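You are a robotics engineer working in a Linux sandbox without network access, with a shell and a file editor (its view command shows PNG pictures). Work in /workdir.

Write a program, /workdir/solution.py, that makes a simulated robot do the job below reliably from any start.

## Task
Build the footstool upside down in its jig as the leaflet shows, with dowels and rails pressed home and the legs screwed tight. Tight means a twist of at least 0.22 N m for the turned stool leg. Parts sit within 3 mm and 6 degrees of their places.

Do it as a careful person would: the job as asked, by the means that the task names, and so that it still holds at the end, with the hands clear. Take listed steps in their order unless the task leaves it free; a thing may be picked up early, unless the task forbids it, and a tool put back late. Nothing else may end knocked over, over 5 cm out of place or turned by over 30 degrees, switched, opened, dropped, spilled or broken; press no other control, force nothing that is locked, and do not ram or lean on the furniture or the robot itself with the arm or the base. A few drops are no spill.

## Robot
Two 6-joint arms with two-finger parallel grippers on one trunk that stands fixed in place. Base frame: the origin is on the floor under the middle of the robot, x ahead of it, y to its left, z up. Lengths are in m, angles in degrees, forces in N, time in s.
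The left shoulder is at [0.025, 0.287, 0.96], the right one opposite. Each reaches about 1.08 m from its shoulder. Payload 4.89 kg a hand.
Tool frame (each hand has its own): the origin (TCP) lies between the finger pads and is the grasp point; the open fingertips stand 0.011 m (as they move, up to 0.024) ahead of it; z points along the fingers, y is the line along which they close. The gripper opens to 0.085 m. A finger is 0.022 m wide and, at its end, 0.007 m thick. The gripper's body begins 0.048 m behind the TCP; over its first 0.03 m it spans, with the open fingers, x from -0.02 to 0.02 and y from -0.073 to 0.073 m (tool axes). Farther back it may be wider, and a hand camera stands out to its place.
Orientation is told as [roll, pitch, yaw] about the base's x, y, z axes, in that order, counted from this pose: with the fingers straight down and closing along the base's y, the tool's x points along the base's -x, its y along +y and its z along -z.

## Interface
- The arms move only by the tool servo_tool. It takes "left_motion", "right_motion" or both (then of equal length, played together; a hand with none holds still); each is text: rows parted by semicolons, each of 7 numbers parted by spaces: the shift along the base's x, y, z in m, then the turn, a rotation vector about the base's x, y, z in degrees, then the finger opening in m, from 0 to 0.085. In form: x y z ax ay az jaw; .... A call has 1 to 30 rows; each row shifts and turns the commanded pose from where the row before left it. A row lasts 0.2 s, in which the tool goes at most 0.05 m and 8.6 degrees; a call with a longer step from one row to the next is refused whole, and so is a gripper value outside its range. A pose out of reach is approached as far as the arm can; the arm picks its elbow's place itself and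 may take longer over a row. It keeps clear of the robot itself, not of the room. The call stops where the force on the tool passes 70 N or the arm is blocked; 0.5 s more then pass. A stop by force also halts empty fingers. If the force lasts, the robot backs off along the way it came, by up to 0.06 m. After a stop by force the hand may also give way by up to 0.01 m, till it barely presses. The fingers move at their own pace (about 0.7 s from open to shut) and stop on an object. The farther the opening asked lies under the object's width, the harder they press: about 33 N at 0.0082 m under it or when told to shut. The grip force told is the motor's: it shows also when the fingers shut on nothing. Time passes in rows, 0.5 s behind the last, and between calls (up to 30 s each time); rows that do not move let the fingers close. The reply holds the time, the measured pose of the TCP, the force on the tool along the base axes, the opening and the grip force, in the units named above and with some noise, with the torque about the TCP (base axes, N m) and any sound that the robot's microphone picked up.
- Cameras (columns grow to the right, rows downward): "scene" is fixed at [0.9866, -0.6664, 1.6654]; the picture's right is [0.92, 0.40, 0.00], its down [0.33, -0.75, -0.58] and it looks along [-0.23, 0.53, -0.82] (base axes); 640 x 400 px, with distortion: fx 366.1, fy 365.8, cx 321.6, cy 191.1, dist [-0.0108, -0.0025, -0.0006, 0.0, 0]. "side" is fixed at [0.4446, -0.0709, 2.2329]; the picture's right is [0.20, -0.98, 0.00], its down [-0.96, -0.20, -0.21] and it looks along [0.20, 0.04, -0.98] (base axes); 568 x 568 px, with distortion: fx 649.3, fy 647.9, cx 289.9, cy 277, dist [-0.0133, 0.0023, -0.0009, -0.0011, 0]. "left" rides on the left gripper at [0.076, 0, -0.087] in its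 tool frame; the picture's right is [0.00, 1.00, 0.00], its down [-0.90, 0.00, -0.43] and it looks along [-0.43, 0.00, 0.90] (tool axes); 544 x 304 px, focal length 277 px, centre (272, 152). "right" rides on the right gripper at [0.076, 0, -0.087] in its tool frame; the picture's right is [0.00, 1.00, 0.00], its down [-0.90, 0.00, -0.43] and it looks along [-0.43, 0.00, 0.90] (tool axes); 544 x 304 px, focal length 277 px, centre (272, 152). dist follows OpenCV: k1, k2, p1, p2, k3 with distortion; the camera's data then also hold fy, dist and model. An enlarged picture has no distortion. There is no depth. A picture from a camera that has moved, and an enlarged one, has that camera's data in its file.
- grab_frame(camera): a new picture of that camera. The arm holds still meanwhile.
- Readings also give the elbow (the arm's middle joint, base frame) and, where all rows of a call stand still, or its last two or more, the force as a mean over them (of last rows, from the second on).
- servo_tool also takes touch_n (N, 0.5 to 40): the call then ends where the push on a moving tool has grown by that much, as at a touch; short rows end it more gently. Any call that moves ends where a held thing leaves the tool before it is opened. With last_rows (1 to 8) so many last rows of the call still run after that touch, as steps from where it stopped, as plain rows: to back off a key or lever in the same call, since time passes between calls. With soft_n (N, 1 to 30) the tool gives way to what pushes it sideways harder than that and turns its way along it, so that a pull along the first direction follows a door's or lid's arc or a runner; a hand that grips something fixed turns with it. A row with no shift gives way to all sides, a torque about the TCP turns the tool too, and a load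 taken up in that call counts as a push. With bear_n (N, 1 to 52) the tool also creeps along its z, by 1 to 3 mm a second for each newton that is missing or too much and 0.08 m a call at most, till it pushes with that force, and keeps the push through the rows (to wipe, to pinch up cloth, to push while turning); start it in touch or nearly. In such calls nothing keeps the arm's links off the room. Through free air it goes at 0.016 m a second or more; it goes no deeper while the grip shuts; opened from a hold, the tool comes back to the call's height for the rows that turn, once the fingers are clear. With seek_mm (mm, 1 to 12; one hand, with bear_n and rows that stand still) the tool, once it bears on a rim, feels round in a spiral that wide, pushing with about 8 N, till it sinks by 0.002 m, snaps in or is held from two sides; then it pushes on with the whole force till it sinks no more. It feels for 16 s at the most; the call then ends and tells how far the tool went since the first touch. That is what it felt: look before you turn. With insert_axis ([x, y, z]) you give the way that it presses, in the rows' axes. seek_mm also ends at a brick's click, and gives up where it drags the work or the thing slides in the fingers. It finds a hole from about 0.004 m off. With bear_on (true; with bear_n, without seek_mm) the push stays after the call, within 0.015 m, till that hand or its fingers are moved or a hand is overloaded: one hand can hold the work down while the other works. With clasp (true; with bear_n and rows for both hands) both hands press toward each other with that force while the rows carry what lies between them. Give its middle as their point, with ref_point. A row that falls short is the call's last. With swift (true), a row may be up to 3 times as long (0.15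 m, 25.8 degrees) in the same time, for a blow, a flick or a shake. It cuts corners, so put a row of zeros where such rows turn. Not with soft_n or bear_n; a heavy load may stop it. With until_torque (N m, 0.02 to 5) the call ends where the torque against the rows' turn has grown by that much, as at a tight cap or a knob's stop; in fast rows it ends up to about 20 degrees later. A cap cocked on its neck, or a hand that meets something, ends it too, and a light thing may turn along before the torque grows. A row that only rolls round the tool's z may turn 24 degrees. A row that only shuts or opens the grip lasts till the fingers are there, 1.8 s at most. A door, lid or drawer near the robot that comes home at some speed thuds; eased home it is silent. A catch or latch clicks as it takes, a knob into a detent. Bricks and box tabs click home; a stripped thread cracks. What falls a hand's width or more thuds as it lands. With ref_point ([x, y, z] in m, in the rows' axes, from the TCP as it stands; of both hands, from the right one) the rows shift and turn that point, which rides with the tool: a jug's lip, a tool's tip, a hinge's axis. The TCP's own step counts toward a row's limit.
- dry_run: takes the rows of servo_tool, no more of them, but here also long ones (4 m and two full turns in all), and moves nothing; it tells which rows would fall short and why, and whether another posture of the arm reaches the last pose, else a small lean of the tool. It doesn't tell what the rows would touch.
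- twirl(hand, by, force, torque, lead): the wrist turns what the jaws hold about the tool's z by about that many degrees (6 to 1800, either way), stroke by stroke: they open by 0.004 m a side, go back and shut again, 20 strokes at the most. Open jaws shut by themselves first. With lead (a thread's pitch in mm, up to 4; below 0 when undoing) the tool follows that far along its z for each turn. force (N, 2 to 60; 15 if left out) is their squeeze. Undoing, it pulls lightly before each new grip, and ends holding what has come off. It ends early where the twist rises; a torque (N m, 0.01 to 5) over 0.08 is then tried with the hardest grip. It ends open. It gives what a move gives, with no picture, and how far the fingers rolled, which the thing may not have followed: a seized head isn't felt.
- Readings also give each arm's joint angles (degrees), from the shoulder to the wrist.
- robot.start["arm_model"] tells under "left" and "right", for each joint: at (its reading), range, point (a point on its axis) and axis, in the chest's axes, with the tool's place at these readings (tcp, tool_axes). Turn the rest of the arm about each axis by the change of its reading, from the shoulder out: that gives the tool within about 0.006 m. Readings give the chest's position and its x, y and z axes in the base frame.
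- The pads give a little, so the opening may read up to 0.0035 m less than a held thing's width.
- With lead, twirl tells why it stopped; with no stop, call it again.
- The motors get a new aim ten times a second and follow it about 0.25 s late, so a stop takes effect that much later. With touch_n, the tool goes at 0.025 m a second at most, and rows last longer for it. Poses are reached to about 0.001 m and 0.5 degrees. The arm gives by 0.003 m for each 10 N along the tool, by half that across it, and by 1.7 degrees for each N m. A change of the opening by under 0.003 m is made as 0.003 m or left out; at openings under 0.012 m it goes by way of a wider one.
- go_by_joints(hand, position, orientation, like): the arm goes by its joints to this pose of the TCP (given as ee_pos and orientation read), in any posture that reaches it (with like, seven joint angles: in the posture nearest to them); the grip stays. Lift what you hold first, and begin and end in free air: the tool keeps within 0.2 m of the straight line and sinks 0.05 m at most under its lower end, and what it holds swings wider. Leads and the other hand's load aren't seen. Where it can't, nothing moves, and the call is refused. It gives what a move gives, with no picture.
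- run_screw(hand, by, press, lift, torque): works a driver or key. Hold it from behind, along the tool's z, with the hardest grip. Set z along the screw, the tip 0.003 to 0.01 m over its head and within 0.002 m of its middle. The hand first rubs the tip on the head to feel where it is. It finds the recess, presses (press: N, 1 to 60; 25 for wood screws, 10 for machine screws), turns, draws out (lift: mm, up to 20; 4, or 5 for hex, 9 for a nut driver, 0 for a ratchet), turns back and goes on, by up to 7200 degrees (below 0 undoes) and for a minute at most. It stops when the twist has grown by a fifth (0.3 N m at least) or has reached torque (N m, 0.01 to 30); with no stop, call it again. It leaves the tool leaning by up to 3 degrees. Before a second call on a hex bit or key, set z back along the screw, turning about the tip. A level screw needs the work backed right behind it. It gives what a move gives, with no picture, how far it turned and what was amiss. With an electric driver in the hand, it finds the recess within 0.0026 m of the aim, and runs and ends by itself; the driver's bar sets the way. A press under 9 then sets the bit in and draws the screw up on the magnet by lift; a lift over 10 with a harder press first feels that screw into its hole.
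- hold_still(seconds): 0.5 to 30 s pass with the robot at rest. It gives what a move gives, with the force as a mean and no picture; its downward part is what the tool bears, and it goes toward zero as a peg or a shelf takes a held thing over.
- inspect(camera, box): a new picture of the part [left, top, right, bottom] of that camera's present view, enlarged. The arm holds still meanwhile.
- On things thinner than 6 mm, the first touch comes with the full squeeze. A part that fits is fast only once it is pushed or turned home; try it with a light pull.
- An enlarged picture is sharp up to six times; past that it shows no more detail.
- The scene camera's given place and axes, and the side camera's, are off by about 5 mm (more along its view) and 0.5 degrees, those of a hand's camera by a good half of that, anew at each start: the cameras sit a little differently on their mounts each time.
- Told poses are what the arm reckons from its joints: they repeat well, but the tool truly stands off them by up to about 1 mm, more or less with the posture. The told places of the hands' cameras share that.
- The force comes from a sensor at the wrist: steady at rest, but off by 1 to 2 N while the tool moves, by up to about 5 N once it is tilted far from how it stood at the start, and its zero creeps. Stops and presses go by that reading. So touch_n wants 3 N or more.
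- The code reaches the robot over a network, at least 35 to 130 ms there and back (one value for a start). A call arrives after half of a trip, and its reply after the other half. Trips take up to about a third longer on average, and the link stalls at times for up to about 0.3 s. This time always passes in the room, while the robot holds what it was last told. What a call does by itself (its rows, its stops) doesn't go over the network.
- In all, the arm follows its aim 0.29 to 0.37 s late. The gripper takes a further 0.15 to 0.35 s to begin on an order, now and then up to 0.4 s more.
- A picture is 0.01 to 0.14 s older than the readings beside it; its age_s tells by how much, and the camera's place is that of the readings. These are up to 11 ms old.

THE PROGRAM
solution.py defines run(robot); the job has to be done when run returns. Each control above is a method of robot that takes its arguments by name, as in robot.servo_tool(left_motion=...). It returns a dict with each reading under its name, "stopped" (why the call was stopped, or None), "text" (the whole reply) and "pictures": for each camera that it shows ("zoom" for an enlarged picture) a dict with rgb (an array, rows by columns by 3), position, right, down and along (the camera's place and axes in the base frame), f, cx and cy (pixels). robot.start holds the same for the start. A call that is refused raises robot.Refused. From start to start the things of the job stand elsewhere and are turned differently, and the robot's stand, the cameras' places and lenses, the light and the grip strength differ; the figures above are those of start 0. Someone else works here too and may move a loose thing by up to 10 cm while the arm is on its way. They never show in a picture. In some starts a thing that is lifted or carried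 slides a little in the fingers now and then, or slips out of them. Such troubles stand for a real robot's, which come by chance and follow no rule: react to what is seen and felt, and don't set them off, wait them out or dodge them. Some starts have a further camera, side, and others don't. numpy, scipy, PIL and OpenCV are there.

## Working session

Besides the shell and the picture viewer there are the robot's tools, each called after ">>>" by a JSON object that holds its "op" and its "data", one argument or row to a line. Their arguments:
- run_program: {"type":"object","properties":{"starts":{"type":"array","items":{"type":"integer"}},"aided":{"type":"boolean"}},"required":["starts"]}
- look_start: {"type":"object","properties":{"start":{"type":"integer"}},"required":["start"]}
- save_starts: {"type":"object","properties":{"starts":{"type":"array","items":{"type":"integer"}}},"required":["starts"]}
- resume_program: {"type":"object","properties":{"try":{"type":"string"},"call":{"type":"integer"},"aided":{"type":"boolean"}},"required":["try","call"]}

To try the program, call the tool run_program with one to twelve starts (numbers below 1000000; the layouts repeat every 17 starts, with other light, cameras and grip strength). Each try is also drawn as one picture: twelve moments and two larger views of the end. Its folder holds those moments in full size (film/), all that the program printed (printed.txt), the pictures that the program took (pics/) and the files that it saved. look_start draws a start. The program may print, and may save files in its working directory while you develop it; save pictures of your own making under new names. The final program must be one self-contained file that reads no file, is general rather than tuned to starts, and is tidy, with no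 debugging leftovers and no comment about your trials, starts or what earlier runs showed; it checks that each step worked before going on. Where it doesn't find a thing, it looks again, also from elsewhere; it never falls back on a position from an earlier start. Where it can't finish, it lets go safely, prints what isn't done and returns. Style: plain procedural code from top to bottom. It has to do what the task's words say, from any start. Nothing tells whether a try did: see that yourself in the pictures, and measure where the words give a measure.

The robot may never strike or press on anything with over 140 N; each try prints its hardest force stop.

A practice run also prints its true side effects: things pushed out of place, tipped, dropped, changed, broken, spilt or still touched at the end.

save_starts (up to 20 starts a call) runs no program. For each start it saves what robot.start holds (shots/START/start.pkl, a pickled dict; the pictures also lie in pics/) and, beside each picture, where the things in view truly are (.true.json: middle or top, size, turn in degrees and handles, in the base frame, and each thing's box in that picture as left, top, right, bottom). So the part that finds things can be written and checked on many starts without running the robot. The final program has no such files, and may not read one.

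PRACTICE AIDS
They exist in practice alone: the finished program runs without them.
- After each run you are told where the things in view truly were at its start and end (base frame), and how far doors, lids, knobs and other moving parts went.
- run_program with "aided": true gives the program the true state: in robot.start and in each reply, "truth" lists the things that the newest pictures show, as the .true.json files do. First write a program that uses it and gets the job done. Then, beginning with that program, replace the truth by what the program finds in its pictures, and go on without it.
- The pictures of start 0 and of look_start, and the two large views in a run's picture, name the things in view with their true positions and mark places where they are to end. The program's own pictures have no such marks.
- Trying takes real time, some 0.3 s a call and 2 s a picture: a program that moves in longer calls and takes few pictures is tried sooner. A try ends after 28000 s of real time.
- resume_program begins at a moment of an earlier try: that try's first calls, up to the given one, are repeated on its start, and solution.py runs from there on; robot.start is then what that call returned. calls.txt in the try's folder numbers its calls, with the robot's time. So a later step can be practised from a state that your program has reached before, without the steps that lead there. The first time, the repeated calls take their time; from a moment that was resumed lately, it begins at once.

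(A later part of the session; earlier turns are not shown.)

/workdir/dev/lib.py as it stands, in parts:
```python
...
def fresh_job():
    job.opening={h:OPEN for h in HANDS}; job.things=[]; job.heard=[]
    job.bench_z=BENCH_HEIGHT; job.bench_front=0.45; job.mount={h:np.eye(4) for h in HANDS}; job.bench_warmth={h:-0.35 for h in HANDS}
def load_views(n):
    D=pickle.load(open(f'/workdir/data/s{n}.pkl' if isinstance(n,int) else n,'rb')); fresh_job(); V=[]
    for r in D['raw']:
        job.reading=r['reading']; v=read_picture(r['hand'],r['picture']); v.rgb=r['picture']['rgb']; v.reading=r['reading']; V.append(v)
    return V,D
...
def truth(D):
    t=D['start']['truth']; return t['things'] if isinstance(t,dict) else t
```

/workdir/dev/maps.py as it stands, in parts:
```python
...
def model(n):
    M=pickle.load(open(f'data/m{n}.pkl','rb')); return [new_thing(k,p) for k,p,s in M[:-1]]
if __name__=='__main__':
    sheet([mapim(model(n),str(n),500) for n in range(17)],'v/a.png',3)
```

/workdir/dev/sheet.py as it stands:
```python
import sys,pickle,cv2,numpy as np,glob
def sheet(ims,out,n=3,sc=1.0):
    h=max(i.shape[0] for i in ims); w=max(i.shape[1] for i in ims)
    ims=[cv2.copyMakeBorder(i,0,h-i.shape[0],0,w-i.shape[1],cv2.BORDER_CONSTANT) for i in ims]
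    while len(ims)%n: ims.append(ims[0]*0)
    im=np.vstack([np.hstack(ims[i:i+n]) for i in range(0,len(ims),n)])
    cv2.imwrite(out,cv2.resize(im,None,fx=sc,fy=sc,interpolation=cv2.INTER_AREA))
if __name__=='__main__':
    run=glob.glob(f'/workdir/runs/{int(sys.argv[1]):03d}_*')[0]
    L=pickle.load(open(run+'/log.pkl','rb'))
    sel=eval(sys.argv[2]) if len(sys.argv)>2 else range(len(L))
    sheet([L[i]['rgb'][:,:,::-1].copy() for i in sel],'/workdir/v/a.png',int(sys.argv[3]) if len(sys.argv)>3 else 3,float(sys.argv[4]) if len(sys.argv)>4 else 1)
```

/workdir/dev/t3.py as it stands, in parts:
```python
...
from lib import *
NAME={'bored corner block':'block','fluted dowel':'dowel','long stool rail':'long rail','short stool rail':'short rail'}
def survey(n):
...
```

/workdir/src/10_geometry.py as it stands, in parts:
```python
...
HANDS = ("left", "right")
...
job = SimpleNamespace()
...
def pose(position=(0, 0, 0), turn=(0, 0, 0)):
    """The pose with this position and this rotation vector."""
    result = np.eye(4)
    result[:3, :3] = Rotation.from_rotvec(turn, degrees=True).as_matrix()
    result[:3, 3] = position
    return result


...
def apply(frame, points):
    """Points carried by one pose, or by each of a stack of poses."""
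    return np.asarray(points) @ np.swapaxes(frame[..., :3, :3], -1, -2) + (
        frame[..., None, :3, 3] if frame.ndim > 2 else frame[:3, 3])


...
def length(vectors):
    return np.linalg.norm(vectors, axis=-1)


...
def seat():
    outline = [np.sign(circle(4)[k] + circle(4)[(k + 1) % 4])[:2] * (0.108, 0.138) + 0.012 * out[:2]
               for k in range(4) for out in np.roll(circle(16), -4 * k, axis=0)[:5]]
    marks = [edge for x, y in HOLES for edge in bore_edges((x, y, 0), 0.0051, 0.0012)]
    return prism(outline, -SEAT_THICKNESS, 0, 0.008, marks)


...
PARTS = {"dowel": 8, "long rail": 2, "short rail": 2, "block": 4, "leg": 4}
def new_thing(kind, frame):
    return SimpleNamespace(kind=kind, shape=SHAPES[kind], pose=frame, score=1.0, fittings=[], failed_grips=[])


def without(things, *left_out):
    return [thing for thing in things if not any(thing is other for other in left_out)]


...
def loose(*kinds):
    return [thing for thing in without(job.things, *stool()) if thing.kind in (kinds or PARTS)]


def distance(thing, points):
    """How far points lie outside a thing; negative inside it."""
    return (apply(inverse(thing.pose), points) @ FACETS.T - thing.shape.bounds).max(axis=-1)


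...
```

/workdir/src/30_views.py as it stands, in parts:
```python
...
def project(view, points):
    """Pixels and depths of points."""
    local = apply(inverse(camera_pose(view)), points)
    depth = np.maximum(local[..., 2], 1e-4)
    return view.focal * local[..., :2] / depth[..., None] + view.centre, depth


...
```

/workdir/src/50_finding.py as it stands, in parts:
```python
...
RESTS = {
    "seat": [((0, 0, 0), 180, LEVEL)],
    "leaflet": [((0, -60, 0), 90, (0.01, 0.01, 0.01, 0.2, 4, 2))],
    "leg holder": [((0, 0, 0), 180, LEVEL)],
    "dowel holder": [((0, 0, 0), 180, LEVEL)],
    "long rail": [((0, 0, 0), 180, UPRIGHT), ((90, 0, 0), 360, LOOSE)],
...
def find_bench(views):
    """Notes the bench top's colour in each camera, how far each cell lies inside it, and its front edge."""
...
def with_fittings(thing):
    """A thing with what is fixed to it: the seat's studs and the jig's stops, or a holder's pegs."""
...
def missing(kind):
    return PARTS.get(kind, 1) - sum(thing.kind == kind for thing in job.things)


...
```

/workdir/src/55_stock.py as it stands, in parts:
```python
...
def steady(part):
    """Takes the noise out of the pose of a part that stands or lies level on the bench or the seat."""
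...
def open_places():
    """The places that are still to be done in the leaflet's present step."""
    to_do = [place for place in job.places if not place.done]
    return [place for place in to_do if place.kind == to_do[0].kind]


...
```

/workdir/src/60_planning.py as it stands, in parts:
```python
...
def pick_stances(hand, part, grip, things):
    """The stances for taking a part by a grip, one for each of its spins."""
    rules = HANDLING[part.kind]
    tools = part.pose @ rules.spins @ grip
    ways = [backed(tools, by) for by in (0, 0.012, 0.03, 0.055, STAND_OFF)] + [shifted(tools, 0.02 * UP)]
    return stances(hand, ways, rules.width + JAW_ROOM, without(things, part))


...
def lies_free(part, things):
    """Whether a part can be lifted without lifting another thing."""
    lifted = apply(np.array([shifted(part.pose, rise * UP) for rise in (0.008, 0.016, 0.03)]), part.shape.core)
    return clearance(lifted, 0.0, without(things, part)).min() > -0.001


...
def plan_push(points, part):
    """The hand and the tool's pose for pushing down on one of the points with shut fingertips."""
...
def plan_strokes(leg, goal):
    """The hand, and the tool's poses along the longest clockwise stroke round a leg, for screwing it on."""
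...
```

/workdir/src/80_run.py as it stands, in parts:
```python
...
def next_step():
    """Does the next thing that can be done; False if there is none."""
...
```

```bash
cd /workdir; python - <<'E'
s=open('dev/lib.py').read()
s=s.replace("job.things=[]; job.heard=[]","job.things=[]; job.hold=None; job.seat=None; job.chance=np.random.default_rng(0); job.places=[SimpleNamespace(kind=k,local=l,part=None,done=False) for k in PARTS for l in HANDLING[k].places]")
open('dev/lib.py','w').write(s)
E
cat > dev/t6.py <<'E'
"""Plans a whole build offline on a layout's model."""
import sys; sys.path.insert(0,'dev')
import lib
from lib import *
def load_model(n):
    V,D=load_views(n); find_bench(V); M=pickle.load(open(f'data/m{n}.pkl','rb')); job.mount=M[-1]
    job.things=[]
    for k,p,s in M[:-1]:
        if k in RESTS: job.things+=with_fittings(new_thing(k,p))
    job.seat=job.things[0]; job.bench_z=job.seat.pose[2,3]-0.018
    for p in loose(): steady(p)
    job.reading=D['start']; return V,D
OUT=[]
def desc(plan):
    g=plan.grip; tilt=np.degrees(np.arccos(-g[2,2]))
    return '%s%s%.0f:%.1f'%(plan.part.kind[0],plan.hand[0].upper(),tilt,plan.cost)
def _pick(plan): OUT.append(desc(plan)); job.cur=plan
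def _put(goal): job.cur.part.pose=goal; OUT[-1]='('+OUT[-1]+' to %.2f,%.2f)'%tuple(goal[:2,3])
def _set(place,goal): place.part=job.cur.part; place.part.pose=job.seat.pose@place.local
def _finish(place,hand=None):
    goal=job.seat.pose@place.local
    if place.kind=='leg':
        h,s=plan_strokes(place.part,goal); OUT[-1]+='/%s%.0f,%d'%(h[0],np.degrees(np.arccos(-s[0][2,2])),8*(len(s)-1))
    else:
        spots=[(0.02,-0.012),(-0.02,-0.012),(0,-0.016)] if place.kind=='block' else [(0,0)]
        top=place.part.shape.corners[:,2].max()
        try: h,t=plan_push(apply(goal,[(x,y,top) for x,y in spots]),place.part); OUT[-1]+='/%s%.0f'%(h[0],np.degrees(np.arccos(-t[2,2])))
        except Trouble: OUT[-1]+='/NOPUSH'
    place.done=True
def _look(spot):
    if missing('block'):
        t=[t for t in truth(job.D) if t['name']=='bored corner block']
        t=max(t,key=lambda t:min(length(p.pose[:3,3]-t['centre']) for p in loose('block')))
        job.things.append(new_thing('block',pose(t['centre'],(0,0,t['yaw']))))
lib.pick=_pick; lib.put_down=_put; lib.set_in=_set; lib.finish=_finish; lib.look_again=_look
def report(n):
    V,job.D=load_model(n); OUT.clear(); t=time.time(); k=0
    while open_places() and k<45:
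        k+=1
        try:
            if not next_step(): OUT.append('STUCK '+open_places()[0].kind); break
        except Trouble as e: OUT.append('TROUBLE '+e.args[0]); break
    return f'== {n} {time.time()-t:.0f}s '+' '.join(OUT)
if __name__=='__main__':
    import multiprocessing as mp
    cv2.setNumThreads(1)
    with mp.Pool(2) as p:
        for r in p.imap(report,eval(sys.argv[1])): print(r,flush=True)
E
export OMP_NUM_THREADS=1 OPENBLAS_NUM_THREADS=1; timeout 560 python dev/t6.py "range(17)"
```

```text
== 0 12s dL15:2.0/l0 dL0:1.3/l0 dR15:2.2/r0 dR0:1.5/l0 dR0:1.3/r0 dR15:2.4/l0 dR15:2.5/r0 dR30:3.1/l0 lL15:2.9/l15 lL0:1.0/l0 sL15:2.2/r0 sL0:0.6/l0 bL0:2.0/l0 bR0:1.6/r0 bR0:1.2/l15 bR0:1.5/r15 lL15:0.9/l0,224 lR0:0.9/r0,224 lR30:1.7/l0,224 STUCK leg
== 1 43s dL0:1.9/l0 dR15:2.0/l0 dR15:2.1/r0 dR0:1.5/l0 dR0:1.4/r0 dR0:2.5/l0 dR15:2.6/r0 dR30:3.1/l0 lL15:2.7/l15 lL0:1.0/l0 sL15:1.8/r0 sL0:0.6/l0 bL0:1.5/l0 bR0:1.7/r0 bR0:1.3/l0 STUCK block
== 2 100s dL15:2.3/l0 dR15:2.2/l0 dR0:2.0/r0 dR15:2.1/l0 dR15:2.2/r0 dL15:2.3/l0 dR15:2.4/l0 dR30:3.0/l0 lL15:2.8/l15 lL0:0.8/l0 sL15:2.4/r0 STUCK short rail
== 3 44s dL0:1.2/l0 dL15:2.4/l0 dR30:3.3/l0 dR15:2.8/l0 dR0:1.9/l0 dR0:1.6/l0 dL15:3.2/l0 dR0:4.6/l0 lL0:0.9/l0 lL0:0.9/l0 sL0:0.8/l0 sL0:0.7/l0 bL0:1.3/l0 bL0:2.3/l0 bR15:4.0/l0 STUCK block
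== 4 11s dL15:2.0/l15 dR30:3.0/l0 dR15:2.1/r15 dR15:2.3/l0 dR0:1.7/rnan dR15:3.4/l0 dR15:6.2/r0 dR45:7.6/l0 lL45:5.3/l30 lL0:0.9/l0 sL15:2.8/r0 sL15:1.9/l0 bR15:3.2/r0 bR0:1.4/l15 bR0:1.1/r15 (bR0:1.9 to 0.84,0.00) bL15:2.5/l0 lR30:2.1/l20,136 lR15:0.9/r20,136 lR30:3.3/l0,224 lR45:4.1/r0,224
== 5 8s (lR75:3.8 to 0.68,-0.49) dL0:1.3/l0 dR30:2.7/l0 dR15:2.0/l15 dR15:2.4/l0 dR0:1.4/r0 dR0:1.8/l0 dR0:2.5/r0 dL15:2.9/l0 lL15:2.2/l15 lL0:0.8/l0 sL0:1.0/r0 sL0:0.7/l0 bL0:1.9/l0 bR0:1.8/r0 bR0:1.3/l0 bR0:1.6/r15 lR30:1.6/l0,224 lR15:1.1/r10,144 lR15:1.4/l0,224 lR75:7.2/l0,224
== 6 9s dL0:1.2/l0 dL0:1.4/l0 dL15:2.5/l0 dR15:2.9/l0 dR0:2.3/l0 dR0:2.4/l0 dL30:3.1/r0 dR30:3.2/l0 lL0:0.9/l0 lL0:0.9/l0 sL0:0.8/r0 sL0:0.6/l0 bL0:1.4/l0 bL0:2.2/l0 bR15:2.9/l0 bR0:2.3/r15 lL15:0.9/l0,224 lR15:1.6/l0,224 lR15:1.3/l10,144 lR30:2.3/l0,224
== 7 45s dL0:1.3/l0 dL0:1.5/l0 dL15:2.5/l0 dR15:2.9/l0 dR0:2.2/l0 dL15:3.0/l0 dR30:4.1/l0 dR15:6.2/l0 lL0:0.9/l0 lL0:0.9/l0 sL0:0.8/l0 sL0:0.6/l0 bL0:1.2/l0 bR15:3.3/l0 bR15:3.1/l0 STUCK block
== 8 87s dL0:1.3/l0 dL15:2.2/l0 dR15:2.2/l0 dR15:2.3/l15 dR0:1.3/r0 dR0:1.5/l0 dR30:3.2/r0 dR0:4.9/r0 lL0:1.3/l0 lL0:0.9/l0 sL0:0.8/r0 STUCK short rail
== 9 9s dL0:1.3/l0 dL15:2.0/l0 dR15:2.4/l0 dR15:2.5/l15 dR15:2.5/l0 dL15:3.1/r0 dR30:3.5/r0 dR15:6.9/r0 lL0:1.3/l0 lL0:0.8/l0 sL0:3.5/r0 sL0:0.7/l0 bL0:1.3/l0 bL0:1.2/l0 bR15:5.3/r0 bR0:1.4/r15 lL15:0.8/l0,224 lR15:0.9/l0,224 lR15:1.2/r20,128 lR0:0.3/r0,224
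== 10 9s dR15:2.1/l15 dR15:2.3/l0 dR0:1.5/r0 dR0:1.5/l0 dR0:1.5/r0 dR0:1.9/l0 dR0:3.5/r0 dL30:4.0/r0 lL30:4.0/r15 lL0:0.9/l0 sL15:2.7/r0 sL0:0.6/l0 bL0:1.8/l0 bR0:1.3/r0 bR0:1.6/l0 bR0:1.7/r15 lR15:1.3/l10,160 lR0:0.5/r0,224 lR15:1.8/l0,224 lR15:1.7/r0,224
== 11 21s dL15:2.0/l0 dL0:1.3/l0 dR15:2.2/r0 dR0:1.6/l0 dR0:1.4/rnan dR0:1.5/l0 dR60:10.6/l0 (lR30:1.8 to 0.86,-0.34) STUCK dowel
== 12 8s dR15:2.0/l15 dL0:1.4/l0 dR0:1.5/r0 dL0:1.3/l0 dR0:1.3/r0 dR15:2.4/l0 dL15:2.5/r0 dR15:2.7/r0 lL30:4.1/r15 lL0:0.9/l0 sL15:2.8/r0 sL0:0.8/l0 bR30:6.0/l0 bR0:1.4/r0 bR0:1.6/l15 bR30:5.7/r15 lR15:1.5/l20,160 lR0:0.3/r0,224 lR0:0.2/l0,224 lR0:0.1/r0,224
== 13 10s dL0:1.3/l0 dL0:1.4/l0 dR15:2.1/l0 dR15:2.1/l15 dR0:1.3/rnan dR0:2.4/l0 dL15:2.5/r0 dR0:3.1/l0 lL0:1.4/l0 lL0:0.9/l0 sL0:0.9/r0 sL0:0.6/l0 bL15:3.5/l15 bR15:3.4/r0 bR0:1.3/r15 (bR0:1.4 to 0.79,0.10) bL0:1.6/l0 lL0:0.2/l0,224 lL15:1.1/l0,224 lR15:1.1/r20,128 lR30:1.8/r0,224
== 14 20s dL15:2.0/l0 dR30:3.1/l0 dR15:2.2/r15 dR15:2.6/l0 dR0:2.3/rnan dR0:2.4/l0 dR30:6.9/r0 (lR30:2.3 to 0.83,-0.28) STUCK dowel
== 15 13s dL15:2.0/l0 dL15:2.2/l0 dR15:2.0/r15 dR15:2.4/l0 dR15:2.3/r0 dR0:4.2/l0 dR0:2.4/r0 STUCK dowel
== 16 13s dR30:3.2/l15 dR30:3.1/l0 dR15:2.0/r15 dR15:2.3/l0 dR0:1.3/r0 dL30:3.8/l0 dR15:5.0/r0 STUCK dowel/workdir/dev/t6.py:27: RuntimeWarning: invalid value encountered in arccos
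  try: h,t=plan_push(apply(goal,[(x,y,top) for x,y in spots]),place.part); OUT[-1]+='/%s%.0f'%(h[0],np.degrees(np.arccos(-t[2,2])))
/workdir/dev/t6.py:27: RuntimeWarning: invalid value encountered in arccos
  try: h,t=plan_push(apply(goal,[(x,y,top) for x,y in spots]),place.part); OUT[-1]+='/%s%.0f'%(h[0],np.degrees(np.arccos(-t[2,2])))
```

```bash
cd /workdir; cat > dev/t7.py <<'E'
import sys; sys.path.insert(0,'dev')
from t6 import *
ims=[]
for n in eval(sys.argv[1]):
    V,job.D=load_model(n); all_things=list(job.things); poses=[t.pose for t in all_things]
    for kind in PARTS:
        for part in loose(kind):
            fixed=without(job.things,*without(loose(),part))
            best=min((c+pick_stances(h,part,g,fixed)[1].min(),h,k) for k,(c,g) in enumerate(HANDLING[kind].grips) for h in HANDS)
            if best[0]>5 or not lies_free(part,fixed):
                print(n,kind,part.pose[:3,3],'axis',part.pose[:3,2],'x',part.pose[:3,0],'best',best,'free',lies_free(part,fixed),'near',[(t.kind,round(1000*distance(t,apply(part.pose,part.shape.corners)).min(),1)) for t in without(job.things,part) if distance(t,apply(part.pose,part.shape.corners)).min()<0.03])
                v=min((v for v in V if np.all((project(v,part.pose[:3,3])[0]>30)&(project(v,part.pose[:3,3])[0]<(510,200)))),key=lambda v:project(v,part.pose[:3,3])[1])
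                c=np.int32(project(v,part.pose[:3,3])[0]*5); im=np.pad(cv2.resize(v.rgb[:,:,::-1],None,fx=5,fy=5,interpolation=cv2.INTER_CUBIC),((200,200),(200,200),(0,0)))[c[1]:c[1]+400,c[0]:c[0]+400].copy()
                cv2.putText(im,f'{n} {kind}',(5,25),0,0.8,(255,255,255),2); ims.append(im)
sheet(ims,'v/a.png',4)
E
python dev/t7.py "range(17)"
```

```text
0 leg [ 0.9912 -0.4233  0.8144] axis [-0.  0.  1.] x [ 0.9998 -0.0174  0.    ] best (np.float64(0.6532187791929573), 'right', 2) free False near [('leg holder', np.float64(-4.4)), ('peg', np.float64(25.1))]
1 block [ 0.9899 -0.1292  0.7553] axis [-0. -0.  1.] x [-0.0097  1.      0.    ] best (np.float64(inf), 'left', 0) free True near [('dowel', np.float64(26.3))]
2 short rail [0.9891 0.0223 0.7569] axis [-0.  0.  1.] x [ 0.0596  0.9982 -0.    ] best (np.float64(inf), 'left', 0) free True near []
3 block [ 1.0817 -0.196   0.7555] axis [-0. -0.  1.] x [-0.4942 -0.8694 -0.    ] best (np.float64(inf), 'left', 0) free True near []
3 leg [ 1.0182 -0.4156  0.7568] axis [ 0.497  -0.8673 -0.0288] x [-0.0139  0.0252 -0.9996] best (np.float64(inf), 'left', 0) free True near []
7 dowel [ 0.89   -0.0487  0.7553] axis [-0.  0.  1.] x [ 0.9998 -0.0174  0.    ] best (np.float64(5.102768372403687), 'left', 13) free True near [('dowel holder', np.float64(2.6))]
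7 block [ 1.0962 -0.163   0.7558] axis [-0. -0.  1.] x [ 0.3244 -0.9459  0.    ] best (np.float64(inf), 'left', 0) free True near []
8 short rail [0.9969 0.0844 0.7568] axis [-0.  0.  1.] x [0.0684 0.9977 0.    ] best (np.float64(inf), 'left', 0) free True near [('block', np.float64(25.9))]
8 block [ 1.0326 -0.0639  0.7553] axis [-0. -0.  1.] x [-0.8858  0.464  -0.    ] best (np.float64(inf), 'left', 0) free True near [('short rail', np.float64(26.0))]
9 dowel [ 0.9801 -0.1632  0.7545] axis [0. 0. 1.] x [ 0.9998 -0.0176 -0.    ] best (np.float64(5.986750012655045), 'right', 11) free True near [('dowel holder', np.float64(2.5))]
11 dowel [ 0.8726 -0.3149  0.7449] axis [0.994  0.1097 0.    ] x [-0.      0.0001 -1.    ] best (np.float64(6.598242680193997), 'right', 18) free True near [('dowel holder', np.float64(10.0)), ('block', np.float64(29.2))]
11 leg [ 0.977  -0.3934  0.8149] axis [-0.  0.  1.] x [ 0.9998 -0.0175  0.    ] best (np.float64(0.649383129939472), 'right', 2) free False near [('leg holder', np.float64(-6.1)), ('peg', np.float64(29.3))]
14 dowel [ 0.9226 -0.1457  0.7552] axis [-0.  0.  1.] x [ 0.9998 -0.0175  0.    ] best (np.float64(inf), 'left', 0) free True near [('dowel holder', np.float64(3.0))]
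14 dowel [ 0.8986 -0.306   0.7552] axis [ 0.     -0.0001  1.    ] x [ 0.9999 -0.017  -0.    ] best (np.float64(5.9698437982404275), 'right', 13) free True near [('dowel holder', np.float64(2.7)), ('leg holder', np.float64(29.2))]
15 dowel [ 0.9645 -0.1669  0.7553] axis [-0.517   0.0445  0.8548] x [0.8557 0.0513 0.5149] best (np.float64(inf), 'left', 0) free True near [('dowel holder', np.float64(0.4))]
15 block [ 1.074  -0.2521  0.7559] axis [-0. -0.  1.] x [-0.0565  0.9984  0.    ] best (np.float64(inf), 'left', 0) free True near []
16 dowel [0.9953 0.0263 0.7457] axis [ 0.9992 -0.0398 -0.    ] x [-0. -0. -1.] best (np.float64(inf), 'left', 0) free True near [('seat', np.float64(20.6)), ('stop', np.float64(-0.4))]
```

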